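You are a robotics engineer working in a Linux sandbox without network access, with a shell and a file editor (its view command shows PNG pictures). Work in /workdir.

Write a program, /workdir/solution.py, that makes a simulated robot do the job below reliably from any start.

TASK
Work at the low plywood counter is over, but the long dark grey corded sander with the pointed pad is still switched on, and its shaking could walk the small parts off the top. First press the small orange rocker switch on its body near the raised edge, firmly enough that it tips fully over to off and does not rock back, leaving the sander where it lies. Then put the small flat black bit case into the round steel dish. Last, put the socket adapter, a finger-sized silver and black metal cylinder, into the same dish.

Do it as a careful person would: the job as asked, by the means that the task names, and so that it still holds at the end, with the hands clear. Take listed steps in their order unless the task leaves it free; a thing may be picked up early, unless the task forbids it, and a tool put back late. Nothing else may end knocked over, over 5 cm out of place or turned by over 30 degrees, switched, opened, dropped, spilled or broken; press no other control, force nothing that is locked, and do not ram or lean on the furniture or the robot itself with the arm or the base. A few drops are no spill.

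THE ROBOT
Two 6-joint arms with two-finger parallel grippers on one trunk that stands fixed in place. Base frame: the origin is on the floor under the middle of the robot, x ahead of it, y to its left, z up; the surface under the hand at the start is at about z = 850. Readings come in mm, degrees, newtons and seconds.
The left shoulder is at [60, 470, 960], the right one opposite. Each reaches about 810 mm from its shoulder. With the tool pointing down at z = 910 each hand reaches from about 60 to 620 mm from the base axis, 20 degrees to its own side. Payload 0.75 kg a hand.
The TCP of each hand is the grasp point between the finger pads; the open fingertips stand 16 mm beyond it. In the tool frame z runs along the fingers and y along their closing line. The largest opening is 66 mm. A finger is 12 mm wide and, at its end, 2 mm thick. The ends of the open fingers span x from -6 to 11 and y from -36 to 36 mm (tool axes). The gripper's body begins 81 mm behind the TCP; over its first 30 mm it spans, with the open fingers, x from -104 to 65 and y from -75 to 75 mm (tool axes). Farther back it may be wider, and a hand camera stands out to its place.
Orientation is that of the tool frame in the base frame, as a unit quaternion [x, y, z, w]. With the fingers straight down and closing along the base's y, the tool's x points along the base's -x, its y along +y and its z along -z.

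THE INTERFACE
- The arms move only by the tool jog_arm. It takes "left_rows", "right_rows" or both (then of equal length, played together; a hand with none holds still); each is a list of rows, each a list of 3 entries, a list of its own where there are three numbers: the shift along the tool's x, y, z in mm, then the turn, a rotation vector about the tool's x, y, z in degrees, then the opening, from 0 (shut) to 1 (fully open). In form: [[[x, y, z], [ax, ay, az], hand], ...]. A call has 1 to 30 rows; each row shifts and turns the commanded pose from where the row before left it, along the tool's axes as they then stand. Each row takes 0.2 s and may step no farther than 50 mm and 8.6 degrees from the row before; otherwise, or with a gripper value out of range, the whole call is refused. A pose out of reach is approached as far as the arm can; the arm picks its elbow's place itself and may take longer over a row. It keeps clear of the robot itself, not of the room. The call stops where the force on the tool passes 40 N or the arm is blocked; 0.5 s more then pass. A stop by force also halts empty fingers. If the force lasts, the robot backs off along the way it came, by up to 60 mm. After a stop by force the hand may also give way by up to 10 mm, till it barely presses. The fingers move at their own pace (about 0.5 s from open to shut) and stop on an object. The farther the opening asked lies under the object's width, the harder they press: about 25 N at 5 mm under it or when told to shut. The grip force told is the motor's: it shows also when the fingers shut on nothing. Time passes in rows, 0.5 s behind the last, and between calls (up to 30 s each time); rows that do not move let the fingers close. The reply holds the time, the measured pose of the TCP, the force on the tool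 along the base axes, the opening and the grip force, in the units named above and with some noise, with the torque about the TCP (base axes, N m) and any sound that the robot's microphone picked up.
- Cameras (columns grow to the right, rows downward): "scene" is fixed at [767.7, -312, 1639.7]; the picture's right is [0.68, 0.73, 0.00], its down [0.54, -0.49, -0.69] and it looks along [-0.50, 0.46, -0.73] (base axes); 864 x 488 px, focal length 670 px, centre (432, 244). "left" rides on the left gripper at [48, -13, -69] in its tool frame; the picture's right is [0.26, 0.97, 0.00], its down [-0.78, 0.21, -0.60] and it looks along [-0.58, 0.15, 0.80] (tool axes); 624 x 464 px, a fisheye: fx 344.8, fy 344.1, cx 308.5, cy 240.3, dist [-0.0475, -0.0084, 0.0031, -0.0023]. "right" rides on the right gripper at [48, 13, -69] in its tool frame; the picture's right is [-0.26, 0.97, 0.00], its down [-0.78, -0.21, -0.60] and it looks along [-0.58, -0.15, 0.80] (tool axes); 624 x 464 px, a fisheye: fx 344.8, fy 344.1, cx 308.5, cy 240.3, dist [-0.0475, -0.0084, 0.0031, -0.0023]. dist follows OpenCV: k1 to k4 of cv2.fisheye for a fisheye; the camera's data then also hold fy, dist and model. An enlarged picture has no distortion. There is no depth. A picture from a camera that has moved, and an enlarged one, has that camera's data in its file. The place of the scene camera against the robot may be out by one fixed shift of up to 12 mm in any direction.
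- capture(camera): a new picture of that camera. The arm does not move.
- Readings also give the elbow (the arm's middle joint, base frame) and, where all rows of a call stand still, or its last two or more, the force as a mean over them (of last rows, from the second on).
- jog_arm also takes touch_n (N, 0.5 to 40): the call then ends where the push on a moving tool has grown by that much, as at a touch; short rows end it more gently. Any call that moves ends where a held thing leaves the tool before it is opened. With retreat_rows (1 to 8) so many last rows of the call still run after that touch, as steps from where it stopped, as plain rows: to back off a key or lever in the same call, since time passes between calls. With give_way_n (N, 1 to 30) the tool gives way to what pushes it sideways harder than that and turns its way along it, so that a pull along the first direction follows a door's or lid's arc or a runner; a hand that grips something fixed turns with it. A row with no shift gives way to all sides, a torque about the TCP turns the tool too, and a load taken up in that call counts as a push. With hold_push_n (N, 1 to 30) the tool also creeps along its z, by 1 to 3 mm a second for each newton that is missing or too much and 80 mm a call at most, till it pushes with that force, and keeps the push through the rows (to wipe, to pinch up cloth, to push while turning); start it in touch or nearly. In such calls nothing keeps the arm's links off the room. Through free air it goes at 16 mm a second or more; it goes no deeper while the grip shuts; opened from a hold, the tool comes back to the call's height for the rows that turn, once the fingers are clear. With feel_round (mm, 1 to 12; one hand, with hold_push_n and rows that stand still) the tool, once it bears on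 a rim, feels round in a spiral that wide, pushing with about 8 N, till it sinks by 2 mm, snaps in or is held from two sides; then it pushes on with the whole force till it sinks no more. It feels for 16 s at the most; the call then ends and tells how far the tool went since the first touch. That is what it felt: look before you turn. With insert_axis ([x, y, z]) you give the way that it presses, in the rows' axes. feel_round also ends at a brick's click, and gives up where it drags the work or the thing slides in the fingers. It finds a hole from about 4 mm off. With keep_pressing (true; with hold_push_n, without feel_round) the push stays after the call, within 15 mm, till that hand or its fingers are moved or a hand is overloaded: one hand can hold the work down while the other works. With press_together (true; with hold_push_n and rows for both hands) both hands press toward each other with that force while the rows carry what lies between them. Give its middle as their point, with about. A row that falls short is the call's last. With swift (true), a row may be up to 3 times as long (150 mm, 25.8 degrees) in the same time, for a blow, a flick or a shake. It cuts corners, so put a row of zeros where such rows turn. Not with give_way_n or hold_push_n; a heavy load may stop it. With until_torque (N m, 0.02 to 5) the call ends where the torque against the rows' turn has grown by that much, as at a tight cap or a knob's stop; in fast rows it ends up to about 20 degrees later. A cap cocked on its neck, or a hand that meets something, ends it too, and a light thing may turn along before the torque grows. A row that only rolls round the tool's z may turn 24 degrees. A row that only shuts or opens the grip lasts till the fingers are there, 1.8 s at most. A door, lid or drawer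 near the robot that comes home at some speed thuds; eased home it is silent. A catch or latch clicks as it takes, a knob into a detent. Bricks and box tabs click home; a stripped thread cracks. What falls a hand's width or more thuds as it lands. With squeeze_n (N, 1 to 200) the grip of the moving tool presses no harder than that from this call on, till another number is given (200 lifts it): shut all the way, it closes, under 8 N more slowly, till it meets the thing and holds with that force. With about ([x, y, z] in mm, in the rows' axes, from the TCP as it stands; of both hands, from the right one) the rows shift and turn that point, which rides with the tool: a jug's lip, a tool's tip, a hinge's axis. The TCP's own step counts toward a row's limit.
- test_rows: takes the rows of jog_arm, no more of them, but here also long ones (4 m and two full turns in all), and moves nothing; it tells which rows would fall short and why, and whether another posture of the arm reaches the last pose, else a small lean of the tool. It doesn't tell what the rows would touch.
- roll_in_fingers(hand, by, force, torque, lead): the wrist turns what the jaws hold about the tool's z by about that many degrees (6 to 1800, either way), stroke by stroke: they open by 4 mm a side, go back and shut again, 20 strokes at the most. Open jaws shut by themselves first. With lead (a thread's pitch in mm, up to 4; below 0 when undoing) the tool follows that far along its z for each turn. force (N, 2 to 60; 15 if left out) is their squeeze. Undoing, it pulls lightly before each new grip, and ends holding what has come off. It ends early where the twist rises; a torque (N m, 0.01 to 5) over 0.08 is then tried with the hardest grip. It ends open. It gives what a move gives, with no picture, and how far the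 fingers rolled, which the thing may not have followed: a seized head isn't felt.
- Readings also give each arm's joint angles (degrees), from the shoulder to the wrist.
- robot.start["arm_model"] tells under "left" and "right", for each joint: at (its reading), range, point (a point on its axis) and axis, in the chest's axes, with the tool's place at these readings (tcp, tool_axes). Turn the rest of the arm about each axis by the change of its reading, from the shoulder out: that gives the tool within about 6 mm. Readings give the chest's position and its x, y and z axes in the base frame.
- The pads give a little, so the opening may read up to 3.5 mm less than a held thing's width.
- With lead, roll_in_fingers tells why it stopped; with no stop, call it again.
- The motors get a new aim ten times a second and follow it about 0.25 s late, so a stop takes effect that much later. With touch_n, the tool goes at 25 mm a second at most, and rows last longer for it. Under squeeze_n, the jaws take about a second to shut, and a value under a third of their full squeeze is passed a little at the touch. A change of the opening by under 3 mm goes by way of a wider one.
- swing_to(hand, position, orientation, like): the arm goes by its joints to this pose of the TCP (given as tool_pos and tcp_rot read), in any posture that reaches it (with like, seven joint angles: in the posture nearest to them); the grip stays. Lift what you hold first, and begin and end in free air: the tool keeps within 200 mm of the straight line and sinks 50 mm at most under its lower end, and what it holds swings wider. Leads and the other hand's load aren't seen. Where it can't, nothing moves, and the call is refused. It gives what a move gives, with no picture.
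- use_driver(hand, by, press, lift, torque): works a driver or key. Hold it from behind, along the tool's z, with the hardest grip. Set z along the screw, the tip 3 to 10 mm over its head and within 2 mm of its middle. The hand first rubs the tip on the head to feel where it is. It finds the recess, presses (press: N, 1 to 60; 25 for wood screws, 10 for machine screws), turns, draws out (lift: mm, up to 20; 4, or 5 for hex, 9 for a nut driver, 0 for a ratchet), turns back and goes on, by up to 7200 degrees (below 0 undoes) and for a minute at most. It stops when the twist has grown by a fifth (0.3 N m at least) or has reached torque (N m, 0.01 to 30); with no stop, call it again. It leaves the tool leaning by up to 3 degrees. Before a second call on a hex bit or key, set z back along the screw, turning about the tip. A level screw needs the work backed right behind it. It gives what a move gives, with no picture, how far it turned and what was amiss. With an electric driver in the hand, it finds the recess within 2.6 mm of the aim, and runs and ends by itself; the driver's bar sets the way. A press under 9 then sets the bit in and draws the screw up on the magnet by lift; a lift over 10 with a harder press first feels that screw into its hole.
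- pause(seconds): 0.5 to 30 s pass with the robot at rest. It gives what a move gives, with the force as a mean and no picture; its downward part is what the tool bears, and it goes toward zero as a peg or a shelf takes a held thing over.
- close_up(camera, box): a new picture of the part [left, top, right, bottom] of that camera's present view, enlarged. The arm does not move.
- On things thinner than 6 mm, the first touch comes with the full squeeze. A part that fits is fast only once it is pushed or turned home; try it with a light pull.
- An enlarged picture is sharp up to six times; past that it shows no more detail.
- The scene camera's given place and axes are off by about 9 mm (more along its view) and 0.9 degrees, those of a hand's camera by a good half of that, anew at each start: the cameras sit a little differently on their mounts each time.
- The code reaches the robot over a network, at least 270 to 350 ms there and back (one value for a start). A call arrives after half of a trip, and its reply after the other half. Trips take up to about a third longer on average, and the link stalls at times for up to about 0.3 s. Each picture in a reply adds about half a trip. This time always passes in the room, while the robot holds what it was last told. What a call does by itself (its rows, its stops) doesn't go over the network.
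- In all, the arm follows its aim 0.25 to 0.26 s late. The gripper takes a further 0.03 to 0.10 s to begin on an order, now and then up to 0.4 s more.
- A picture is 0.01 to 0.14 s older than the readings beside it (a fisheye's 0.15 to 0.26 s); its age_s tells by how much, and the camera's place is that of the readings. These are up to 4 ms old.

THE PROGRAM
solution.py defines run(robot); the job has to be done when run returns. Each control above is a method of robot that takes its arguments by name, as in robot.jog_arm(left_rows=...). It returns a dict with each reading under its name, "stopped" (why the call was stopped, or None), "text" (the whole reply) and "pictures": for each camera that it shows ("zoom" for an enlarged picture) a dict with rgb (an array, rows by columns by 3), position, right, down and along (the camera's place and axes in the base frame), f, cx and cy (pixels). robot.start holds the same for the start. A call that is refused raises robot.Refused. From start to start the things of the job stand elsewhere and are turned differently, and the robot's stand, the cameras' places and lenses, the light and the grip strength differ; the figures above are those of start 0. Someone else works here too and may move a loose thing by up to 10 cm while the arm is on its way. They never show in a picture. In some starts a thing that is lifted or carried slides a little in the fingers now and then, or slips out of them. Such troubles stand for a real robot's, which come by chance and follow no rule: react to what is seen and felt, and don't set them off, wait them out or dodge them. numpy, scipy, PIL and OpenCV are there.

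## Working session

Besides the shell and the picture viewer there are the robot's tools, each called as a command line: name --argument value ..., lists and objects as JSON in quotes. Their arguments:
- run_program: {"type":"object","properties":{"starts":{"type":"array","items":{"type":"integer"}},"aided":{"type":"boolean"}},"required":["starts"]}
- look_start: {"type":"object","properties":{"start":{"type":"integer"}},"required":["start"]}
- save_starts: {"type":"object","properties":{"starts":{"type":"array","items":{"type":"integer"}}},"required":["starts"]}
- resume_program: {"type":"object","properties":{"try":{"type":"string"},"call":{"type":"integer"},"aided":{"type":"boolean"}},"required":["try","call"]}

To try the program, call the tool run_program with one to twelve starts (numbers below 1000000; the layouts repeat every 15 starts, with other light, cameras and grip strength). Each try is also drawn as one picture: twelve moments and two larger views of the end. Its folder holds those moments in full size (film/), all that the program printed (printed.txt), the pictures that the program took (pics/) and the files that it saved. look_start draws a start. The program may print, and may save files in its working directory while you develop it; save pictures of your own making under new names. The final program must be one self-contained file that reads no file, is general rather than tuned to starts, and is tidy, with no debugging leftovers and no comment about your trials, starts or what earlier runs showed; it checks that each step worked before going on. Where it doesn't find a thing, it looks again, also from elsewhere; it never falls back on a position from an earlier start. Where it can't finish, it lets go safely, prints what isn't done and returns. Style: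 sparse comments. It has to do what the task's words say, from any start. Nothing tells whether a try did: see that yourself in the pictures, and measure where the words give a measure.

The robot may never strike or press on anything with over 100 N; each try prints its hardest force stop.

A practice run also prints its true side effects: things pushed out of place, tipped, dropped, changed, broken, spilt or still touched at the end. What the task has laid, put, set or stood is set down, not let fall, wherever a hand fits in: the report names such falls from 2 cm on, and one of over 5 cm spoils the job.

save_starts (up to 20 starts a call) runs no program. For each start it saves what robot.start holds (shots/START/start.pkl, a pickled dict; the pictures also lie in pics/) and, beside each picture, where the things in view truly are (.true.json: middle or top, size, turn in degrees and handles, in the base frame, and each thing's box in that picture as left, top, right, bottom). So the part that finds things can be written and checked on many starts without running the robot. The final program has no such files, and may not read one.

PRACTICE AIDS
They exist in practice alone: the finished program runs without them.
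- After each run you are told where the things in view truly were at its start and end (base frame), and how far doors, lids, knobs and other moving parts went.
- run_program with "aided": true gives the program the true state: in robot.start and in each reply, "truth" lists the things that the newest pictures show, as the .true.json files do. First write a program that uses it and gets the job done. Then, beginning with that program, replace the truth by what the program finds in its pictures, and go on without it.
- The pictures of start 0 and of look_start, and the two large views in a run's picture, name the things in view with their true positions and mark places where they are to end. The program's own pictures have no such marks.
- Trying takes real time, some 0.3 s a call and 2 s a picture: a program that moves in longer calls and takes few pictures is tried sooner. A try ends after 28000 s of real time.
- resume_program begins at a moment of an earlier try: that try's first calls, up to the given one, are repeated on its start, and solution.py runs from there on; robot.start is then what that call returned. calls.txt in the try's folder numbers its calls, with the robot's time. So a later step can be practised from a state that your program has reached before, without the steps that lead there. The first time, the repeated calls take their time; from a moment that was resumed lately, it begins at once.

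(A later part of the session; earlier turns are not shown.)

```bash
cd /workdir && wc -l src/*.py dev/*.py && cat src/a_vision.py src/b_things.py
```

```text
  258 src/a_vision.py
  168 src/b_things.py
  213 src/c_arm.py
  387 src/d_job.py
   54 dev/base.py
   56 dev/bund.py
   17 dev/cam.py
   10 dev/d1.py
    8 dev/d2.py
   28 dev/e1.py
   28 dev/e2.py
   17 dev/err.py
   23 dev/feat.py
   21 dev/fing.py
   41 dev/fing2.py
   21 dev/j1.py
   13 dev/m1.py
   11 dev/m2.py
   28 dev/m3.py
   15 dev/mont.py
   39 dev/rec.py
   23 dev/show.py
   14 dev/t1.py
   17 dev/t2.py
   21 dev/t3.py
   11 dev/tab.py
 1542 total
"""Switch the sander off, then lay the bit case and the socket adapter in the steel dish.

The scene camera gives rough places. The last centimetres are steered by the hand cameras,
by fitting each thing's outline relative to the fingertips. Units: mm, degrees, newtons.
"""
from dataclasses import dataclass
from functools import cached_property
from itertools import product

import cv2
import numpy as np
from numpy.linalg import norm
from scipy.ndimage import gaussian_filter1d
from scipy.spatial.transform import Rotation

TABLE = 850.0
EX, EY, UP = np.eye(3)


# ---------------------------------------------------------------- geometry

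def turn(vector):
    return Rotation.from_rotvec(vector, degrees=True).as_matrix()


def turn_of(matrix):
    return Rotation.from_matrix(matrix).as_rotvec(degrees=True)


def heading(v):
    return np.degrees(np.arctan2(v[1], v[0]))


def unit(v):
    return v / norm(v, axis=-1, keepdims=True)


def ramp(x, low, high):
    return np.clip((x - low) / (high - low), 0, 1)


def swing(a, b):
    """The least turn that takes the direction a to b."""
    axis = np.cross(a, b)
    return axis / (norm(axis) + 1e-12) * np.degrees(np.arctan2(norm(axis), a @ b))


def wrap(angle, period=360):
    return (angle + period / 2) % period - period / 2


def block(size, chamfer):
    half = np.array(size) / 2
    return np.array([sign * (half - chamfer * (1 - axis))
                     for sign in np.array(list(product((-1, 1), repeat=3))) for axis in np.eye(3)])


def rod(sides, *rings, phase=0.0):
    """Corners of a faceted body along x; rings are (x, radius)."""
    a = 2 * np.pi * (np.arange(sides) + phase) / sides
    return np.vstack([np.c_[np.full(sides, x), r * np.cos(a), r * np.sin(a)] for x, r in rings])


# ---------------------------------------------------------------- pictures

class View:
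    """A picture with its camera. hidden marks the pixels that tell nothing."""

    def __init__(self, picture):
        self.picture = picture
        self.rgb = np.asarray(picture["rgb"])
        u, _, vt = np.linalg.svd(np.array([picture[k] for k in ("right", "down", "along")]).T)
        self.axes = u @ vt
        self.eye = np.array(picture["position"], float)
        self.f = picture["f"]
        self.fisheye = picture.get("model") == "fisheye"
        self.hidden = np.zeros(self.rgb.shape[:2], np.float32)
        if self.fisheye:
            v, u = np.indices(self.hidden.shape)
            self.hidden[np.hypot(u - picture["cx"], v - picture["cy"]) > 0.96 * self.f] = 1

    def project(self, points):
        c = (np.asarray(points, float) - self.eye) @ self.axes
        if self.fisheye:
            r = np.hypot(c[..., 0], c[..., 1]) + 1e-9
            a = np.minimum(np.arctan2(r, c[..., 2]), 1.45)
            scale = a * np.polyval([*self.picture["dist"][::-1], 1], a * a) / r
        else:
            scale = 1 / np.maximum(c[..., 2], 1.0)
        focal = [self.f, self.picture.get("fy", self.f)]
        return c[..., :2] * scale[..., None] * focal + [self.picture["cx"] - 0.5,
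                                                         self.picture["cy"] - 0.5]

    def sample(self, image, pixels, outside=0.0):
        grid = np.clip(pixels, -9999, 9999).astype(np.float32)
        got = cv2.remap(image, grid if grid.ndim == 3 else grid[None], None, cv2.INTER_LINEAR,
                        borderMode=cv2.BORDER_CONSTANT, borderValue=outside)
        return got if grid.ndim == 3 else got[0]

    def hide(self, parts, margin=5):
        mask = np.zeros(self.hidden.shape, np.uint8)
        for part in parts:
            edge = self.project(outline([part], self.eye, 4.0)[0])
            cv2.fillPoly(mask, [np.clip(edge, -9999, 9999).round().astype(np.int32)], 1)
        self.hidden[cv2.dilate(mask, np.ones((2 * margin + 1,) * 2, np.uint8)) > 0] = 1

    @cached_property
    def colour(self):
        """Log brightness, warmth and green tint."""
        log = np.log(cv2.GaussianBlur(self.rgb.astype(np.float32), (0, 0), 0.7) + 12)
        red, green, blue = cv2.split(log)
        return np.dstack([log.mean(2), red - blue, green - (red + blue) / 2])

    @cached_property
    def off_wood(self):
        """The colour less that of the plywood nearby."""
        grid = np.mgrid[220:680:4, -340:460:5, TABLE:TABLE + 1].reshape(3, -1).T
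        pixels = self.project(grid)
        pixels = pixels[self.sample(self.hidden, pixels, 1.0) == 0]
        seen = self.sample(self.colour, pixels) if len(pixels) > 50 else self.colour.reshape(-1, 3)
        seen = seen[seen[:, 0] >= np.percentile(seen[:, 0], 85) - 0.4]
        seen = seen[seen[:, 1] >= np.percentile(seen[:, 1], 75) - 0.1]
        off = self.colour - np.median(seen, 0)
        wood = (off[..., 0] > -0.55) & (abs(off[..., 1]) < 0.11) & (abs(off[..., 2]) < 0.05)
        wood = wood * (1 - self.hidden)
        near = cv2.blur(cv2.blur(np.dstack([off * wood[..., None], wood]), (51, 51)), (51, 51))
        return off - near[..., :3] / (near[..., 3:] + 0.1)

    @cached_property
    def solid(self):
        """0 on the plywood and its shadows, 1 on other things."""
        light, warmth, _ = cv2.split(self.off_wood)
        return np.minimum(ramp(-warmth, 0.03, 0.16) + ramp(warmth, 0.3, 0.5)
                          + ramp(-light, 0.5, 0.95), 1)

    @cached_property
    def orange(self):
        return ramp(self.off_wood[..., 1] / 2 - self.off_wood[..., 2], 0.1, 0.45)

    @cached_property
    def chrome(self):
        light, warmth, green = cv2.split(self.off_wood)
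        return np.maximum(ramp(green - warmth / 4, 0.07, 0.11), (light > 0) & (warmth < -0.12))

    @cached_property
    def charcoal(self):
        light, warmth, _ = cv2.split(self.off_wood)
        return (1 - self.chrome) * ((light < -0.2) & (warmth < -0.1) & (warmth > -0.62))


# ---------------------------------------------------------------- outline fitting

@dataclass
class Pose:
    pos: np.ndarray
    rot: np.ndarray
    match: float = 0.0      # share of the visible outline that lies on an edge in the picture
    shown: float = 0.0      # share of the outline that is visible

    def place(self, parts):
        return [part @ self.rot.T + self.pos for part in parts]

    def __matmul__(self, other):
        return Pose(self.pos + self.rot @ other.pos, self.rot @ other.rot)

    def __add__(self, shift):
        return Pose(self.pos + shift, self.rot)

    @property
    def inverse(self):
        return Pose(-self.pos @ self.rot, self.rot.T)

    @property
    def flat(self):
        return Pose(self.pos, turn(UP * self.yaw), self.match, self.shown)

    @property
    def yaw(self):
        return heading(self.rot[:, 0])


def outline(parts, eye, step):
    """Points on the joint silhouette of convex parts, and the outward direction at each."""
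    ahead = unit(unit(np.vstack(parts) - eye).mean(0))
    side = unit(np.cross(ahead, np.eye(3)[np.argmin(abs(ahead))]))
    frame = np.array([side, np.cross(ahead, side), ahead]).T
    points, normals, cones = [], [], []
    for part in parts:
        c = (part - eye) @ frame
        flat = 1000 * c[:, :2] / np.maximum(c[:, 2:], 1.0)
        a = part[cv2.convexHull(flat.astype(np.float32), returnPoints=False)[:, 0]]
        b = np.roll(a, -1, 0)
        out = unit(np.cross(b - eye, a - eye) + 1e-12)
        run = np.r_[0, np.cumsum(norm(b - a, axis=1))]
        at = np.arange(step / 2, run[-1], step)
        i = np.searchsorted(run, at) - 1
        points.append(a[i] + (b - a)[i] * ((at - run[i]) / np.diff(run)[i])[:, None])
        normals.append(out[i])
        cones.append(out)
    owner = np.concatenate([np.full(len(p), k) for k, p in enumerate(points)])
    points, normals = np.vstack(points), np.vstack(normals)
    keep = np.ones(len(points), bool)
    for k, cone in enumerate(cones):
        keep &= (owner == k) | (((points - eye) @ cone.T).max(1) > 0.3)
    return points[keep], normals[keep]


def find_edges(view, inside, points, normals, reach):
    """For each outline point: how far out the picture's edge lies, how clear, and if visible."""
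    pixel = np.median(norm(points - view.eye, axis=1)) / view.f
    step = max(0.7 * pixel, reach / 25)
    n = int(np.ceil(reach / step)) + 8
    s = np.arange(-n, n + 1) * step
    pixels = view.project(points[:, None] + normals[:, None] * s[:, None])
    hidden = view.sample(view.hidden, pixels, 1.0)
    drop = -gaussian_filter1d(view.sample(inside, pixels), 3.0, axis=1, order=1) * 7.5
    colour = view.sample(view.colour, pixels)
    colour[..., 0] = np.exp(colour[..., 0] - np.percentile(colour[..., 0], 90))
    sharp = norm(gaussian_filter1d(colour, 1.2, axis=1, order=1) * [2, 1.5, 1.5], axis=2)
    clear = np.clip(drop, 0, 1) * (gaussian_filter1d(hidden, 2.0, axis=1) < 0.1)
    strength = np.minimum(clear, 0.4) * sharp
    score = strength * np.exp(-0.5 * (s / (reach + step)) ** 2)
    score[:, :7] = score[:, -7:] = 0
    rows, best = np.arange(len(points)), np.clip(score.argmax(1), 1, 2 * n - 1)
    a, b, c = (strength[rows, best + k] for k in (-1, 0, 1))
    between = np.clip((c - a) / (2 * np.maximum(2 * b - a - c, 1e-6)), -1, 1)
    weight = np.clip((clear[rows, best] - 0.1) / 0.3, 0, 1)
    return s[best] + between * step, weight, hidden[:, n - 3:n + 4].max(1) == 0


def fit(view, parts, guess, reaches, shift_sd, turn_sd, inside=None, use=None):
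    """Move the parts from the guessed pose till their outline lies on the picture's edges.

    shift_sd and turn_sd say how far the guess may be out; use picks outline points to go by.
    """
    inside = view.solid if inside is None else inside
    prior = 1 / np.r_[np.broadcast_to(shift_sd, 3), np.radians(np.broadcast_to(turn_sd, 3))]
    pose = Pose(np.array(guess.pos, float), guess.rot)
    step = np.ptp(np.vstack(parts), axis=0).max() / 60
    for reach in reaches:
        points, normals = outline(pose.place(parts), view.eye, step)
        if use:
            keep = use((points - pose.pos) @ pose.rot)
            points, normals = points[keep], normals[keep]
        if len(points) < 10:
            return Pose(guess.pos, guess.rot)
        offset, weight, visible = find_edges(view, inside, points, normals, reach)
        slope = np.c_[normals, np.cross(points - pose.pos, normals)]
        back = np.r_[guess.pos - pose.pos, np.radians(turn_of(guess.rot @ pose.rot.T))]
        change = np.zeros(6)
        for spread in (1.0, 0.5, 0.3, 0.2, 0.2):
            w = np.sqrt(weight) / (1 + ((offset - slope @ change) / (spread * reach)) ** 2) / reach
            change = np.linalg.lstsq(np.r_[slope * w[:, None], np.diag(prior)],
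                                     np.r_[offset * w, back * prior], rcond=None)[0]
        on_edge = (abs(offset - slope @ change) < reach / 2) & (weight > 0.3) & visible
        pose = Pose(pose.pos + change[:3], turn(np.degrees(change[3:])) @ pose.rot,
                    on_edge.sum() / max(visible.sum(), 10), visible.mean())
    return pose


# ---------------------------------------------------------------- the things

@dataclass(eq=False)
class Thing:
    name: str
    parts: list             # convex shapes about its middle, x along its length
    length: float
    width: float
    height: float
    alike: int              # it looks the same after this turn
    colours: list           # (colour, from x, to x, least share)

    def lying(self, xy, yaw=0.0):
        return Pose(np.array([xy[0], xy[1], TABLE + self.height / 2]), turn(UP * yaw))

    def distance(self, pose, points):
        """From the thing's footprint to the points, seen from above."""
        local = abs((points - pose.pos) @ pose.flat.rot)
        along = np.maximum(local[..., 0] - (self.length - self.width) / 2, 0)
        return np.hypot(along, local[..., 1]) - self.width / 2


CASE = Thing("bit case", [block((89.8, 39.3, 15), 3.2)], 90, 40, 16, 180,
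             [("charcoal", -38, 38, 0.95)])
ADAPTER = Thing("socket adapter",
                [rod(16, (-37.5, 10), (-36, 11), (0.5, 11), (2.5, 9)),
                 rod(16, (2.5, 8.6), (36, 8.6), (37.5, 7.2))], 75, 22, 22, 360,
                [("charcoal", 8, 33, 0.45), ("chrome", -33, -4, 0.25)])
DISH = Thing("dish", [rod(48, (21, 75))[:, ::-1]], 150, 150, 42, 1,
             [("solid", -50, 50, 0.8)])
SANDER = Thing("sander",
               [rod(16, (-150, 24.5), (-145, 28.5), (-78, 34), (0, 31.5)),
                rod(16, (0, 31), (48, 35), (89, 27.5), (94, 22.5)),
                rod(16, (90, 21), (114, 21)),
                np.array([[x, y, z] for x, y in ((150, 0), (77, 35), (77, -35))
                          for z in (-32.0, -25.0)])], 300, 70, 67, 360,
               [("charcoal", -130, 80, 0.65)])
DISH_FLOOR = 14.0

ROCKER_PIVOT = np.array([-5.0, 22.0, 8.5])
ROCKER_ON, ROCKER_OFF = 41.0, 11.0
ROCKER_EDGE = np.array([0.0, 19.5, 4.4])


def rocker(angle):
    return [(block((12.8, 30, 8.8), 3.0) + 7 * EY) @ turn(EX * angle).T]


def slab(*levels):
    return np.array([[x, y, z] for z, xs, ys in levels for x in xs for y in ys], float)


FINGER = slab((16, (8.6, -1.3), (-0.1, 1.6)), (-34, (18.7, -19), (4.7, 23.1)))
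KNUCKLE = slab((-34, (18.7, -19), (4.7, 23.1)), (-42, (27, -22), (5, 29)),
               (-62, (27, -30), (6, 31)), (-80, (20, -30), (4, 31)))
TIP = np.array([3.65, 0.0, 16.0])


def fingers(opening, pieces=(FINGER,)):
    return [(piece + EY * opening / 2) * [1, side, 1] for side in (1, -1) for piece in pieces]


def likeness(view, thing, pose):
    """0 to 1: how well the picture bears out the thing at this pose."""
    coloured = 1.0
    for colour, start, end, share in thing.colours:
        spots = np.mgrid[start:end:15j, -0.3:0.3:5j, 2:3].reshape(3, -1).T * [1, thing.width, 1]
        pixels = view.project(pose.place([spots])[0])
        visible = view.sample(view.hidden, pixels, 1.0) == 0
        right = view.sample(getattr(view, colour), pixels) > 0.5
        coloured *= min(1.0, right[visible].sum() / max(visible.sum(), 10) / share) ** 2
    if view.fisheye:    # from near, the outline tells more than colours that mirror the room
        coloured = 0.65 + 0.35 * coloured
    return pose.match * min(1.0, pose.shown / 0.35) * coloured


def candidates(view, thing, low, high, count):
    """The likeliest poses on the counter between two corners, by matching the silhouette."""
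    cell = max(2.5, thing.length / 50)
    middle = (np.array(low) + high) / 2
    level = np.vstack(thing.lying(middle).place(thing.parts))[:, 2].mean()
    grid = np.moveaxis(np.mgrid[low[0]:high[0]:cell, low[1]:high[1]:cell], 0, 2)
    pixels = view.project(np.dstack([grid, np.full(grid.shape[:2], level)]))
    plan = view.sample((2 * view.solid - 1) * (1 - view.hidden), pixels)
    half = int((thing.length / 2 + 45) / cell)
    yaws = np.arange(0, thing.alike, 6 if thing.length > 200 else 12)
    scores = []
    for yaw in yaws:
        shape = np.zeros((2 * half + 1,) * 2, np.uint8)
        for part in thing.lying(middle, yaw).place(thing.parts):
            ray = part - view.eye
            flat = (view.eye + ray * (level - view.eye[2]) / ray[:, 2:])[:, :2] - middle
            corners = np.clip(flat[:, ::-1] / cell + half, -999, 999).round().astype(np.int32)
            cv2.fillConvexPoly(shape, cv2.convexHull(corners), 1)
        gap = cv2.distanceTransform(1 - shape, cv2.DIST_L2, 3)
        core, ring = cv2.erode(shape, np.ones((3, 3), np.uint8)), (gap > 1) & (gap < 5)
        kernel = (core / max(core.sum(), 1) - ring / max(ring.sum(), 1)).astype(np.float32)
        scores.append(cv2.filter2D(plan, -1, kernel, borderType=cv2.BORDER_CONSTANT))
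    best, which = np.max(scores, 0), np.argmax(scores, 0)
    found = []
    while len(found) < count and best.max() > 0.6:
        at = np.unravel_index(best.argmax(), best.shape)
        found.append(thing.lying(grid[at], yaws[which[at]]))
        best[norm(grid - grid[at], axis=2) < thing.length / 2] = 0
    return found


def refine(view, thing, guess, either_end=False):
    """Fit the thing from a rough pose; the result's match is its likeness."""
    fine = max(1.5, 2 * norm(guess.pos - view.eye) / view.f, thing.length / 100)
    reaches = np.geomspace(max(0.3 * min(thing.width, 60), 8), fine, 7)
    tilt = 7 if view.fisheye else 1
    poses = []
    for flip in (0, 180) if either_end and thing.alike == 360 else (0,):
        start = Pose(guess.pos, guess.rot @ turn(UP * flip))
        pose = fit(view, thing.parts, start, [*reaches, fine], 20, (tilt, tilt, 20))
        pose.match = likeness(view, thing, pose) * (abs(pose.pos[2] - guess.pos[2]) < 45)
        poses.append(pose)
    return max(poses, key=lambda p: p.match)


def search(view, thing, near=None, radius=130):
    """Fitted poses of the thing in this picture, the best first."""
    if near is None:
        low, high = (120, -480), (720, 560)
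    else:
        low, high = (near[:2] + sign * (radius + thing.length / 2) for sign in (-1, 1))
    poses = [refine(view, thing, guess, True) for guess in candidates(view, thing, low, high, 4)]
    return sorted(poses, key=lambda p: -p.match)


def search_dish(view, thing, dish):
    """The thing's likeliest pose in the dish. Steel takes any colour, so only edges count."""
    level = dish.pos + UP * (DISH_FLOOR + (thing.height - DISH.height) / 2)
    grid = np.moveaxis(np.mgrid[-85:86, -85:86, 0:1][..., 0], 0, 2)
    radius = norm(grid, axis=2)
    pixels = view.project(grid + level)
    plan = view.sample(view.colour, pixels)
    slope = sum(unit_step * cv2.Sobel(plan, -1, *order, scale=1 / 8)
                for unit_step, order in ((1, (0, 1)), (1j, (1, 0))))
    edges = (slope ** 2).sum(2)
    grain = np.median(abs(edges)[radius < 55])
    clear = cv2.dilate(view.sample(view.hidden, pixels, 1.0), np.ones((3, 3))) == 0
    edges = clear * edges / (abs(edges) + 3 * grain + 5e-5)
    edges = [cv2.GaussianBlur(part.astype(np.float32), (0, 0), 1.0)
             for part in (edges.real, edges.imag)]
    best = Pose(level, np.eye(3))
    for yaw in range(0, thing.alike, 4):
        pose = Pose(level, turn(UP * yaw))
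        points, normals = outline(pose.place(thing.parts), view.eye, 1.5)
        ray = points - view.eye
        flat = view.eye + ray * (level[2] - view.eye[2]) / ray[:, 2:] - level
        cells = np.clip(flat[:, :2].round().astype(int) + 65, 0, 130)
        facing = unit(normals[:, :2]) @ [1, 1j]
        sides = []
        for side in (flat @ pose.rot[:, 1] > 0, flat @ pose.rot[:, 1] < 0):
            kernel = np.zeros((131, 131), np.complex64)
            np.add.at(kernel, tuple(cells[side].T), facing[side] ** 2 / side.sum())
            sides.append(sum(cv2.filter2D(part, -1, weights, borderType=cv2.BORDER_CONSTANT)
                             for part, weights in zip(edges, (kernel.real, kernel.imag))))
        score = np.minimum(*sides)
        for end in (-0.5, 0.5):
            score[norm(grid + end * thing.length * pose.rot[:, 0], axis=2) > 66] = 0
        if score.max() > best.match:
            best = Pose(level + grid.reshape(-1, 3)[score.argmax()], pose.rot, score.max())
    return best
```

```bash
cd /workdir && cat src/c_arm.py
```

```text
# ---------------------------------------------------------------- the arms

class Setback(Exception):
    """A step did not work out."""


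UPPER_ARM, FOREARM, HAND = 306.0, 300.0, 200.0
EASY_REACH, FULL_REACH = 570.0, 594.0     # from shoulder to wrist
FULL_OPENING = 66.0
TRAVEL_HEIGHT = TABLE + 125
# How far a joint's command must lead it, backward and forward, to overcome its friction.
LEAD = np.array([[-0.05, -1.3, -0.5, -0.2, -0.25, -0.2], [0.05, 0.5, 0.4, 0.2, 0.25, 0.2]])


def downward(yaw, pitch=0.0):
    """Fingers down, leaning toward yaw by pitch, with the hand camera behind them."""
    return turn(UP * yaw) @ turn(-EY * pitch) @ np.diag([-1.0, 1.0, -1.0])


def tip_at(point, rot):
    return Pose(point - rot @ TIP, rot)


class Arm:
    def __init__(self, robot, side):
        self.robot, self.side = robot, side
        self.shoulder = np.array([60.0, 470.0 if side == "left" else -470.0, 960.0])
        self.tilt = np.zeros(3)     # of the true hand against its reading, in the arm's plane
        self.mounts = []            # measured offsets of the hand camera
        self.load = None            # the thing in the fingers
        self.held = None            # its pose in the tool's frame
        self.opening = FULL_OPENING
        self.read(robot.start)
        self.first_reading = self.reading
        self.aim, self.aim_known = self.joints(self.reading), True

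    def read(self, reply):
        self.reading = Pose(np.array(reply[f"{self.side}_tool_pos"], float),
                            Rotation.from_quat(reply[f"{self.side}_tcp_rot"]).as_matrix())
        self.width = reply[f"{self.side}_grip_width"]
        self.force = reply[f"{self.side}_force"]
        self.heard = reply.get("heard") or ""

    def bearing(self, point):
        return heading(point - self.shoulder)

    def skew(self, point):
        return turn(turn(UP * self.bearing(point)) @ self.tilt)

    @property
    def tool(self):
        return Pose(self.reading.pos, self.skew(self.reading.pos) @ self.reading.rot)

    def as_read(self, pose):
        return Pose(pose.pos, self.skew(pose.pos).T @ pose.rot)

    def wrist(self, pose):
        return pose.pos - HAND * pose.rot[:, 2] - self.shoulder

    def joints(self, pose):
        wrist = self.wrist(pose)
        cosine = (wrist @ wrist - UPPER_ARM ** 2 - FOREARM ** 2) / (2 * UPPER_ARM * FOREARM)
        bend = np.arccos(np.clip(cosine, -1, 1))
        dip = -np.arcsin(unit(wrist)[2]) - np.arctan2(FOREARM * np.sin(bend),
                                                      UPPER_ARM + FOREARM * np.cos(bend))
        dip, bend = np.degrees([dip, bend])
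        forearm = turn(UP * heading(wrist)) @ turn(EY * (dip + bend))
        hand = Rotation.from_matrix(forearm.T @ pose.rot @ turn(EY * -90))
        return np.r_[heading(wrist), dip, bend, hand.as_euler("XYX", degrees=True)]

    def pose_at(self, joints):
        upper = turn(UP * joints[0]) @ turn(EY * joints[1])
        fore = upper @ turn(EY * joints[2])
        hand = fore @ Rotation.from_euler("XYX", joints[3:], degrees=True).as_matrix()
        return Pose(self.shoulder + (UPPER_ARM * upper + FOREARM * fore + HAND * hand)[:, 0],
                    hand @ turn(EY * 90))

    def strain(self, pose):
        """0 where the pose is easy to reach, 1 at the arm's limits."""
        pose = self.as_read(pose)
        wrist, joints = self.wrist(pose), self.joints(pose)
        return max(0, (norm(wrist) - EASY_REACH) / (FULL_REACH - EASY_REACH),
                   (180 - norm(wrist[:2])) / 40, (joints[4] - 112) / 10, (abs(joints[5]) - 95) / 70)

    def leaning(self, rot, point, pose_for):
        """The pose for this rotation, with the fingers leaning outward as far as reach asks."""
        across = turn(UP * self.bearing(point)) @ -EY
        poses = []
        for lean in range(0, 46, 2):
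            poses.append(pose_for(turn(across * lean) @ rot))
            if norm(self.wrist(self.as_read(poses[-1]))) < FULL_REACH - 8 and self.strain(poses[-1]) < 1:
                return poses[-1]
        raise Setback(f"it is out of the {self.side} arm's reach")

    def eased(self, pose):
        if self.strain(pose) < 1:
            return pose
        return self.leaning(pose.rot, pose.pos, lambda rot: Pose(pose.pos, rot))

    def viewpoint(self, point, rot, distance, behind=0.0):
        """A pose from which the hand camera sees the point that far beyond the fingertips."""
        return self.leaning(rot, point, lambda r: tip_at(point + r @ [behind, 0, -distance], r))

    def jog(self, rows):
        for first in range(0, len(rows), 30):
            reply = self.robot.jog_arm(**{f"{self.side}_rows": rows[first:first + 30]})
            self.read(reply)
            if reply["stopped"]:
                self.aim, self.aim_known = self.joints(self.reading), False
                raise Setback(f"the {self.side} arm was stopped: {reply['stopped']}")
        if self.load and self.width < self.load.width / 2:
            raise Setback(f"the {self.load.name} is not in the fingers")

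    def grip(self, opening):
        self.opening = min(opening, FULL_OPENING)
        self.jog([[[0, 0, 0], [0, 0, 0], self.opening / FULL_OPENING]] * 2)

    def move(self, goal, step=25.0):
        """Go straight to the goal, with the joints' friction fed forward."""
        start, goal = self.reading, self.as_read(goal)
        first, last = self.joints(start), self.joints(goal)
        shift, lean = goal.pos - start.pos, swing(start.rot[:, 2], goal.rot[:, 2])
        spin = abs(last[5] - first[5] - last[0] + first[0])
        shares = np.linspace(0, 1, 2 + int(max(norm(shift) / step, (norm(lean) + spin) / 4)))
        path = np.array([self.joints(Pose(start.pos + s * shift, turn(s * lean) @ start.rot))
                         for s in shares])
        path[:, 5] = first[5] + shares * (last[5] - first[5])
        lead, rows = self.aim - first, []
        for change in np.diff(path, axis=0):
            before, led = self.pose_at(self.aim), lead
            lead = np.clip(led + np.clip(8 * change, -1.8, 1.8),
                           np.minimum(LEAD[0], led), np.maximum(LEAD[1], led))
            self.aim = self.aim + change + lead - led
            row = before.inverse @ self.pose_at(self.aim)
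            rows.append([row.pos.tolist(), turn_of(row.rot).tolist(), self.opening / FULL_OPENING])
        self.jog(rows)
        if not self.aim_known and abs(last - first)[1:3].min() > 3:
            self.aim, self.aim_known = self.joints(self.reading) + np.clip(lead, *LEAD), True

    def settle(self, goal, within=2.5, step=15.0):
        for _ in range(4):
            if (norm(self.reading.pos - goal.pos) < within
                    and norm(turn_of(self.tool.rot @ goal.rot.T)) < 2.5):
                break
            self.move(goal, step)

    def lower(self, goal):
        """Go down in short steps; True if something bears the hand before it gets there."""
        for _ in range(30):
            left = self.reading.pos[2] - goal.pos[2]
            if left < 1.2:
                return False
            stage = self.eased(goal + UP * (left - left / np.ceil(left / 7)))
            self.move(stage, 3.0)
            if self.reading.pos[2] - stage.pos[2] > 1.2 and self.force[2] > 11:
                return True
        raise Setback(f"the {self.side} hand does not come down")

    def rise(self):
        if self.reading.pos[2] < TRAVEL_HEIGHT - 15:
            self.move(self.eased(self.tool + UP * (TRAVEL_HEIGHT - self.reading.pos[2])), 15.0)

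    def travel(self, goal):
        """With an empty hand: up, across and down."""
        self.rise()
        self.opening = FULL_OPENING
        self.settle(self.eased(goal + UP * max(TRAVEL_HEIGHT - goal.pos[2], 0)), 12.0, 25.0)
        self.settle(goal, 12.0)
        if self.width < FULL_OPENING - 2:
            self.grip(FULL_OPENING)

    def park(self):
        self.travel(Pose(self.shoulder * [1, 1.1, 1] + [240, 0, 100], downward(0)))

    def own_view(self, picture):
        """A picture of this hand's camera, placed by the fingers that show in it."""
        view, hand = View(picture), self.reading
        if view.fisheye and self.width > FULL_OPENING - 1 and len(self.mounts) < 7:
            seen = max((fit(view, fingers(FULL_OPENING), hand + x * hand.rot[:, 0],
                            (8, 6, 4, 2, 1, 1), 8, 0.5, use=lambda p: p[:, 2] > -25)
                        for x in (0, 6, -6)), key=lambda p: p.match)
            note("mount", self.side, (seen.pos - hand.pos) @ hand.rot, seen.match)
            if seen.match > 0.6:
                self.mounts.append((seen.pos - hand.pos) @ hand.rot)
        if self.mounts:
            view.eye = view.eye - hand.rot @ np.median(self.mounts, 0)
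        skew = self.skew(hand.pos)
        view.eye, view.axes = hand.pos + skew @ (view.eye - hand.pos), skew @ view.axes
        view.hide(self.tool.place(fingers(self.width, (FINGER, KNUCKLE))))
        return view

    def look(self):
        return self.own_view(self.robot.capture(camera=self.side)["pictures"][self.side])

    def look_closely(self, point, size=150):
        """An enlarged picture about the point."""
        lens = View(self.robot.start["pictures"][self.side])
        pixel = lens.project((self.first_reading @ self.tool.inverse).place([point])[0])
        corner = np.clip(pixel - size / 2, 0, np.array(lens.rgb.shape[1::-1]) - size - 1)
        box = [int(c) + extent for extent in (0, size) for c in corner]
        return self.own_view(self.robot.close_up(camera=self.side, box=box)["pictures"]["zoom"])

    def correct_tilt(self, fix, pose):
        """Learn that the hand is turned by fix more; gives where a pose just seen then lies."""
        hand = self.reading.pos
        tilt = self.tilt + fix @ turn(UP * self.bearing(hand))
        if norm(tilt) > 10:
            return pose
        self.tilt = tilt
        note("tilt", self.side, tilt, hand + turn(fix) @ (pose.pos - hand))
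        return Pose(hand + turn(fix) @ (pose.pos - hand), pose.rot)
```

```bash
cd /workdir && cat src/d_job.py; cat dev/mk.sh; cat dev/rec.py
```

```text
# ---------------------------------------------------------------- the job

GRIP_POINT = {CASE: np.array([0.0, 0.0, -5.0]), ADAPTER: np.array([-8.0, 0.0, -6.5])}
OFF_CENTRE = {CASE: 14.0, ADAPTER: 31.0}    # side by side in the dish
CARRY_GAP = 14.0
HAND_UNDERSIDE = np.array([[62, -25, -62], [62, 25, -62], [45, -75, -81], [45, 75, -81.0]])


class Job:
    def __init__(self, robot):
        self.robot = robot
        self.arms = [Arm(robot, "left"), Arm(robot, "right")]
        self.active = None      # the arm that is out over the counter
        self.places = {}        # where each thing was last seen
        self.misses = []        # (thing, place) that a close look did not bear out
        self.stowed = {}        # the things in the dish, from its middle
        self.pivot = None       # of the rocker, once it has been pressed

    # ---- finding things

    def nearest_arm(self, point):
        return min(self.arms, key=lambda arm: norm(arm.shoulder - point))

    def take_turn(self, arm):
        for other in self.arms:
            if other is not arm:
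                other.park()
        self.active = arm
        return arm

    def scene(self):
        return View(self.robot.capture(camera="scene")["pictures"]["scene"])

    def spot_in(self, view, thing, least, near=None):
        for pose in search(view, thing, near, 200):
            ray = pose.pos - view.eye
            place = thing.lying(view.eye + ray * (TABLE + thing.height / 2 - view.eye[2]) / ray[2],
                                pose.yaw)
            misses = sum(t is thing and norm(p - place.pos) < 30 for t, p in self.misses)
            note("spot", thing.name, place.pos, pose.yaw, pose.match, view=view, parts=pose.place(thing.parts))
            if pose.match > least and misses < 2:
                self.places[thing] = place
                return True
        return False

    def find(self, thing):
        """Roughly where the thing is: as last seen, by the scene camera, or by a search."""
        if thing not in self.places:
            self.take_turn(None)
            if not self.spot_in(self.scene(), thing, 0.3):
                self.survey(thing)
        return self.places[thing]

    def survey(self, thing):
        for y, x in product((-90, -280, 110, 310), (250, 410, 560)):
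            point = np.array([x, y, TABLE])
            arm = self.take_turn(self.nearest_arm(point))
            arm.travel(arm.viewpoint(point, downward(0), 200, 45))
            if self.spot_in(arm.look(), thing, 0.55, point):
                return
        self.misses.clear()
        raise Setback(f"the {thing.name} is nowhere to be seen")

    def sight(self, arm, thing, view=None):
        """Measure the thing from where the hand is."""
        view, guess = view or arm.look(), self.places.pop(thing)
        if arm.load:
            view.hide((arm.tool @ arm.held).place(arm.load.parts), 10)
        pose = refine(view, thing, guess)
        if pose.match < 0.8:
            pose = max([pose, *search(view, thing, guess.pos)], key=lambda p: p.match)
        note("sight", thing.name, pose.pos, pose.yaw, pose.match, pose.shown, swing(pose.rot[:, 2], UP), view=view, parts=pose.place(thing.parts), guess=guess)
        if pose.match < 0.5:
            self.misses.append((thing, guess.pos))
            raise Setback(f"the {thing.name} is not where it was seen")
        if thing is DISH and pose.match > 0.7 and pose.shown > 0.6:
            pose = arm.correct_tilt(swing(pose.rot[:, 2], UP), pose)
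        self.places[thing] = pose.flat
        return pose.flat

    def hover(self, arm, thing, rot):
        place = self.find(thing)
        self.take_turn(arm).travel(arm.viewpoint(place.pos, rot, 130, 50 if thing is DISH else 30))

    def confirm(self, arm, name, before, now, hand_before):
        """Two looks at a thing must agree, but for a small tilt of the hand, which is learnt."""
        way = arm.reading.pos - hand_before
        drift = now.pos - before.pos
        if norm(drift) > 5 + 0.17 * norm(way) or abs(wrap(now.yaw - before.yaw, 180)) > 6:
            raise Setback(f"the {name} has moved")
        return arm.correct_tilt(swing(way - drift, way), now) if norm(way) > 60 else now

    # ---- the switch

    def see_rocker(self, arm, pivot, angles=(ROCKER_ON,)):
        """The rocker's pivot, as it would lie for each of these angles."""
        end = pivot.pos + pivot.rot @ turn(EX * 30) @ (EY * 16)
        view = arm.look_closely(end)
        count, _, stats, centres = cv2.connectedComponentsWithStats(np.uint8(view.orange > 0.5))
        if count > 1:
            off = centres[1 + stats[1:, cv2.CC_STAT_AREA].argmax()] - view.project(end)
            pivot = pivot + view.axes[:, :2] @ off * norm(end - view.eye) / view.f
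        poses = [fit(view, rocker(angle), pivot, (8, 6, 4, 2, 1, 1), 15, 1, view.orange,
                     lambda p: np.hypot(*(p + ROCKER_PIVOT).T[1:]) > 33) for angle in angles]
        for angle, pose in zip(angles, poses): note("rocker", angle, pose.pos, pose.match, view=view, parts=pose.place(rocker(angle)), guess=pivot)
        if max(pose.match for pose in poses) < 0.7:
            self.places.pop(SANDER)
            raise Setback("the switch is not to be seen on the sander")
        return [Pose(pose.pos, pivot.rot) for pose in poses]

    def switch_off(self):
        sander = self.find(SANDER)
        arm = self.nearest_arm(sander.pos)
        self.hover(arm, SANDER, downward(sander.yaw + 90))
        sander = self.sight(arm, SANDER)
        pivot, = self.see_rocker(arm, sander + sander.rot @ ROCKER_PIVOT)

        def edge(angle):
            return pivot.pos + pivot.rot @ turn(EX * angle) @ ROCKER_EDGE

        rot = arm.viewpoint(edge(ROCKER_OFF) + UP * 40, downward(sander.yaw + 90, 15), 0).rot
        arm.settle(arm.viewpoint(edge(ROCKER_ON), rot, 105), 8.0)
        pivot, = self.see_rocker(arm, pivot)
        arm.opening = 0.0
        for height in (35, 17):
            hand, above = arm.reading.pos, tip_at(edge(ROCKER_ON) + UP * height, rot)
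            arm.settle(above, 4.0)
            pivot = self.confirm(arm, SANDER.name, pivot, *self.see_rocker(arm, pivot), hand)
        arm.settle(tip_at(edge(ROCKER_ON + 8) + UP * 5, rot), 2.0, 6.0)
        clicked = False
        for angle in np.arange(ROCKER_ON, ROCKER_OFF - 20, -7.5):
            arm.move(tip_at(edge(angle), rot), 3.0)
            clicked |= "click" in arm.heard
            if clicked and angle <= ROCKER_OFF:
                break
        arm.settle(above, 3.0)
        on, off = self.see_rocker(arm, pivot, (ROCKER_ON, ROCKER_OFF))
        if norm(on.pos - pivot.pos) < norm(off.pos - pivot.pos):
            raise Setback("the switch did not tip over")

    # ---- choosing a hand, a hold and a place

    def effort(self, arm, pose):
        """How awkward it is to work at this pose; infinite if it can't be reached."""
        strain = arm.strain(pose + UP * 25)
        points = pose.place([HAND_UNDERSIDE])[0]
        tight = any(np.any((thing.distance(place, points) < 15)
                           & (points[:, 2] < TABLE + thing.height + 6))
                    for thing, place in self.places.items())
        return np.inf if strain > 1 or tight else 15 * strain + 15 * strain ** 3

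    def best_spot(self, arm, hold, spots):
        return min(((self.effort(arm, spot @ hold) + rank / 4, spot)
                    for rank, spot in enumerate(spots)), key=lambda option: option[0])

    def best_hold(self, arm, thing, spots):
        """The easiest way to take the thing to one of the spots: its cost and the tool's pose.

        A thing that lies far out and crosswise is taken askew; the fingers turn it as they shut.
        """
        best = np.inf, None
        for askew, pitch, yaw in product((0, 15, -15, 28, -28), range(0, 41, 5), (0, 180)):
            hold = tip_at(GRIP_POINT[thing] + UP * pitch / 16, downward(yaw, pitch))
            grasp = self.places[thing] @ Pose(np.zeros(3), turn(UP * askew)) @ hold
            cost = pitch + 3 * max(pitch - 25, 0) + 3 * abs(askew)
            if cost < best[0] and (cost := cost + self.effort(arm, grasp)) < best[0]:
                cost += self.best_spot(arm, hold, spots)[0]
                best = min(best, (cost, grasp), key=lambda option: option[0])
        return best

    def dish_spots(self, thing):
        """Places on the dish's floor, first those that the farther arm can serve too."""
        middle = self.find(DISH).pos
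        if CASE in self.stowed:
            case = self.stowed[CASE]
            yaws, sides = [case.yaw], [1 if case.pos @ case.rot[:, 1] < 0 else -1]
        else:
            far = max(self.arms, key=lambda arm: norm(arm.shoulder - middle))
            yaws, sides = far.bearing(middle) + np.array([0, 30, -30, 60, -60, 90]), [1, -1]
        up = DISH_FLOOR + (thing.height - DISH.height) / 2
        return [Pose(middle + turn(UP * yaw) @ [0, side * OFF_CENTRE[thing], up],
                     turn(UP * (yaw + flip))) for yaw, side, flip in product(yaws, sides, (0, 180))]

    def relay_spots(self, thing, giver):
        """A free place on the counter from where the arm by the dish can take the thing."""
        taker = self.nearest_arm(self.find(DISH).pos)
        self.take_turn(None)
        view, cell = self.scene(), 10
        grid = np.moveaxis(np.mgrid[150:650:cell, -400:400:cell, TABLE:TABLE + 1][..., 0], 0, 2)
        free = view.sample(cv2.medianBlur(view.solid, 5), view.project(grid), 1.0) < 0.6
        free |= thing.distance(self.places[thing], grid) < 25
        room = cell * cv2.distanceTransform(np.uint8(free), cv2.DIST_L2, 5)
        for other, place in self.places.items():
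            if other is not thing:
                room = np.minimum(room, other.distance(place, grid))
        stretch = np.maximum(norm(grid - giver.shoulder, axis=2) - 40,
                             norm(grid - taker.shoulder, axis=2))
        best = (np.minimum(room, 80) - 0.4 * np.maximum(stretch, 545) - 0.02 * stretch).argmax()
        point = grid.reshape(-1, 3)[best]
        note("relay", point, room.flat[best], stretch.flat[best])
        if room.flat[best] < thing.length / 2 + 10:
            raise Setback("there is no room to pass it to the other hand")
        yaw = taker.bearing(point)
        return [thing.lying(point, yaw + off + flip)
                for off in (0, 30, -30, 60, -60, 90) for flip in (0, 180)]

    def plan(self, thing):
        """The arm to use, the spots to take the thing to, and whether they are in the dish."""
        place, spots = self.find(thing), self.dish_spots(thing)
        costs = [self.best_hold(arm, thing, spots)[0] for arm in self.arms]
        note("costs", np.array(costs))
        direct = self.arms[int(np.argmin(costs))], spots, True
        if min(costs) < 50:
            return direct
        giver = self.nearest_arm(place.pos)
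        spots = self.relay_spots(thing, giver)
        relay_costs = [self.best_hold(arm, thing, spots)[0] for arm in self.arms]
        note("relay costs", np.array(relay_costs))
        if min(costs) < min(relay_costs) + 40:
            return direct
        return self.arms[int(np.argmin(relay_costs))], spots, False

    # ---- moving the small parts

    def grasp_for(self, arm, thing, spots):
        cost, grasp = self.best_hold(arm, thing, spots)
        if grasp is None:
            raise Setback(f"the {arm.side} hand can't get at the {thing.name}")
        return grasp

    def pick(self, arm, thing, spots):
        cost, grasp = self.best_hold(arm, thing, spots)
        self.hover(arm, thing, grasp.rot if grasp else downward(arm.bearing(self.places[thing].pos)))
        place = self.sight(arm, thing)
        hold = place.inverse @ self.grasp_for(arm, thing, spots)
        note("hold", arm.side, np.degrees(np.arccos(-hold.rot[2, 2])), heading(hold.rot[:, 1]))
        for distance, behind in ((50, 15), (thing.height / 2 + 13, 0)):
            hand = arm.reading.pos
            arm.settle(arm.viewpoint(place.pos, (place @ hold).rot, distance, behind), 4.0)
            place = self.confirm(arm, thing.name, place, self.sight(arm, thing), hand)
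            self.places[thing] = place
        sides = place.place([np.outer([-0.5, 0.5], EY * thing.width)])[0]
        room = min((other.distance(at, sides).min() for other, at in self.places.items()
                    if other is not thing), default=50)
        arm.grip(thing.width + 2 * np.clip(room - 8, 5, 13))
        grasp = place @ hold
        arm.settle(arm.eased(grasp + UP * (thing.height + 3)), 3.0)
        if arm.lower(grasp):
            if arm.reading.pos[2] - grasp.pos[2] > 8:
                raise Setback(f"the fingers do not get down beside the {thing.name}")
            arm.move(arm.tool + UP * 1.5)
        arm.load, arm.held = thing, arm.tool.inverse @ place
        arm.grip(0.0)
        arm.settle(arm.eased(arm.tool + UP * CARRY_GAP), 6.0, 5.0)
        view = arm.look()
        along = heading(arm.tool.rot[:, 1]) + 90
        guess = Pose(arm.tool.place([arm.held.pos * [1, 0, 1]])[0],
                     turn(UP * (place.yaw + wrap(along - place.yaw, 180))))
        seen = refine(view, thing, guess)
        note("held", (arm.tool.inverse @ seen).pos, arm.held.pos, seen.match, seen.shown, swing(seen.rot[:, 2], UP), view=view, parts=seen.place(thing.parts), guess=guess)
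        arm.held = arm.tool.inverse @ (seen.flat if seen.match > 0.6 else guess)

    def carry(self, arm, spot, ground):
        """Take the load over the spot, only as high as the things on the way require."""
        thing, start = arm.load, arm.tool @ arm.held
        way = np.linspace(start.pos, spot.pos, 30)
        tallest = max((other.height for other, place in self.places.items() if other is not thing
                       and other.distance(place, way).min() < thing.length / 2 + 12), default=0)
        height = ground + tallest + CARRY_GAP + thing.height / 2
        if start.pos[2] < height:
            arm.settle(arm.eased(arm.tool + UP * (height - start.pos[2])), 5.0)
        arm.settle(arm.eased(spot @ arm.held.inverse + UP * (height - spot.pos[2])), 3.5)

    def set_down(self, arm, spot):
        thing, goal = arm.load, spot @ arm.held.inverse
        borne = arm.lower(goal + UP * -12)
        note("borne", borne, arm.reading.pos - goal.pos)
        if arm.reading.pos[2] - goal.pos[2] > CASE.height + 6:
            raise Setback(f"the {thing.name} catches on something")
        self.places[thing] = (arm.tool @ arm.held).flat
        arm.load = None
        arm.grip(arm.width + 9)
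        arm.rise()

    def lay_in_dish(self, arm):
        for _ in range(5):
            dish = self.places[DISH]
            cost, spot = self.best_spot(arm, arm.held.inverse, self.dish_spots(arm.load))
            if cost == np.inf:
                break
            self.carry(arm, spot, dish.pos[2] - DISH.height / 2)
            try:
                drift = self.sight(arm, DISH).pos - dish.pos
            except Setback:
                if not self.spot_in(self.scene(), DISH, 0.3):
                    raise
                continue
            if norm(drift) < 8:
                return self.set_down(arm, spot + drift)
        raise Setback(f"the {arm.side} hand can't get over the dish")

    def look_into_dish(self, arm, things, yaw=0.0):
        """The poses, from the dish's middle, of those of the things that show in it."""
        self.hover(arm, DISH, downward(arm.bearing(self.find(DISH).pos) + yaw))
        view, found = arm.look(), {}
        dish = self.sight(arm, DISH, view)
        view = arm.own_view(view.picture)
        for thing in (CASE, ADAPTER):
            pose = search_dish(view, thing, dish)
            note("inside", thing.name, str(thing in things), pose.pos - dish.pos, pose.yaw, pose.match, view=view, parts=pose.place(thing.parts), dish=dish)
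            if pose.match > 0.36 and thing in things:
                found[thing] = pose + -dish.pos
                view.hide(pose.place(thing.parts))
        return found

    def lies_in_dish(self, thing):
        """Whether the thing, last seen at the dish, is in it."""
        place = self.places.get(thing)
        if place is None or DISH.distance(self.find(DISH), place.pos) > 40:
            return False
        arm = self.active or self.nearest_arm(place.pos)
        for yaw in (0, 60):
            self.stowed.update(self.look_into_dish(arm, [*self.stowed, thing], yaw))
            if thing in self.stowed:
                del self.places[thing]
                return True
        return False

    def stow(self, thing):
        for _ in range(4):
            if self.lies_in_dish(thing):
                return
            arm, spots, in_dish = self.plan(thing)
            if in_dish:
                self.stowed.update(self.look_into_dish(arm, list(self.stowed)))
                spots = self.dish_spots(thing)
            self.pick(arm, thing, spots)
            if in_dish:
                self.lay_in_dish(arm)
            else:
                spot = self.best_spot(arm, arm.held.inverse, spots)[1]
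                spot.pos[2] = self.places[thing].pos[2]
                self.carry(arm, spot, spot.pos[2] - thing.height / 2)
                self.set_down(arm, spot)
        raise Setback(f"the {thing.name} does not stay in the dish")

    def let_go(self):
        """After a setback: lay a load back where it was, or note where it slipped out."""
        for arm in self.arms:
            thing = arm.load
            if thing and arm.width > thing.width / 2:
                spot = self.places[thing]
                self.carry(arm, spot, spot.pos[2] - thing.height / 2)
                self.set_down(arm, spot)
            elif thing:
                lost = arm.tool @ arm.held
                self.places[thing], arm.load = thing.lying(lost.pos, lost.yaw), None
            arm.rise()

    def persist(self, step, tries):
        for _ in range(tries):
            try:
                self.let_go()
                step()
                return True
            except (Setback, self.robot.Refused) as setback:
                note("SETBACK", setback)
                print(f"Setback: {setback}")
        return False


def run(robot):
    job = Job(robot)
    view = View(robot.start["pictures"]["scene"])
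    for thing in (SANDER, CASE, DISH, ADAPTER):
        job.spot_in(view, thing, 0.6)
    steps = {"switch the sander off": job.switch_off,
             "put the bit case into the dish": lambda: job.stow(CASE),
             "put the socket adapter into the dish": lambda: job.stow(ADAPTER)}
    for name, step in list(steps.items()):
        if not job.persist(step, 4):
            break
        del steps[name]
    job.persist(lambda: job.take_turn(None), 3)
    print("Not done: " + "; ".join(steps) if steps else "Done.")
cd /workdir; cat src/*.py "$@" > solution.py


import pickle
np.set_printoptions(precision=1,suppress=True,linewidth=200)
class Rec:
    def __init__(s,robot):
        s.r=robot; s.start=robot.start; s.Refused=robot.Refused; s.log=[('start',{},robot.start)]; s.T={}; s.up(robot.start); s.f=open('trace.txt','w'); s.notes=[]
    def up(s,o):
        for t in o.get('truth') or []: s.T[t['name']]=t
    def __getattr__(s,n):
        f=getattr(s.r,n)
        def g(**k):
            o=f(**k); s.log.append((n,k,o)); old=dict(s.T); s.up(o)
            for m in('bit case','socket adapter','steel parts dish','detail sander'):
                key=lambda t:t and (t['centre'],t['yaw'],t['tilt'])
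                if key(old.get(m))!=key(s.T.get(m)): s.say('   TRUE',m,*key(s.T[m]))
            if o.get('heard') or o.get('stopped'): s.say('   EVENT',o.get('heard'),o.get('stopped'))
            return o
        return g
    def save(s): pickle.dump((s.log,s.notes),open('log.pkl','wb')); s.f.close()
    def say(s,*a): print(len(s.log)-1,*[round(float(x),2) if isinstance(x,(float,np.floating)) else x for x in a],file=s.f,flush=True)
def note(*a,view=None,parts=None,**more):
    REC.say('#',*a)
    if view is not None: REC.notes.append(dict(i=len(REC.log)-1,a=[x for x in a if isinstance(x,(str,float,np.floating))],pic=view.picture,eye=view.eye,axes=view.axes,hidden=np.packbits(view.hidden>0),parts=parts,**{k:(v.pos,v.rot) if isinstance(v,Pose) else v for k,v in more.items()}))
_move=Arm.move
def move(s,goal,step=25.):
    try: _move(s,goal,step)
    finally:
        o=s.robot.log[-1][2]; ex=[l for l in o['text'].split('\n') if not l.startswith(('t:','left_','right_','chest','left joints','right joints','heard'))]
        s.robot.say(s.side[0],'tip',goal.pos+goal.rot@TIP,'e',s.tool.pos-goal.pos,'lead',(s.aim-s.joints(s.reading))[[1,2]],'F',np.array(s.force).round(),'w',s.width,ex or '')
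Arm.move=move
_run=globals().get('run') or (lambda r:Job(r).do())
def run(robot):
    global REC
    REC=Rec(robot)
    try: _run(REC)
    except Exception as e:
        import traceback; REC.say('CRASH',traceback.format_exc()); raise SystemExit(repr(e))
    finally: REC.save()
```

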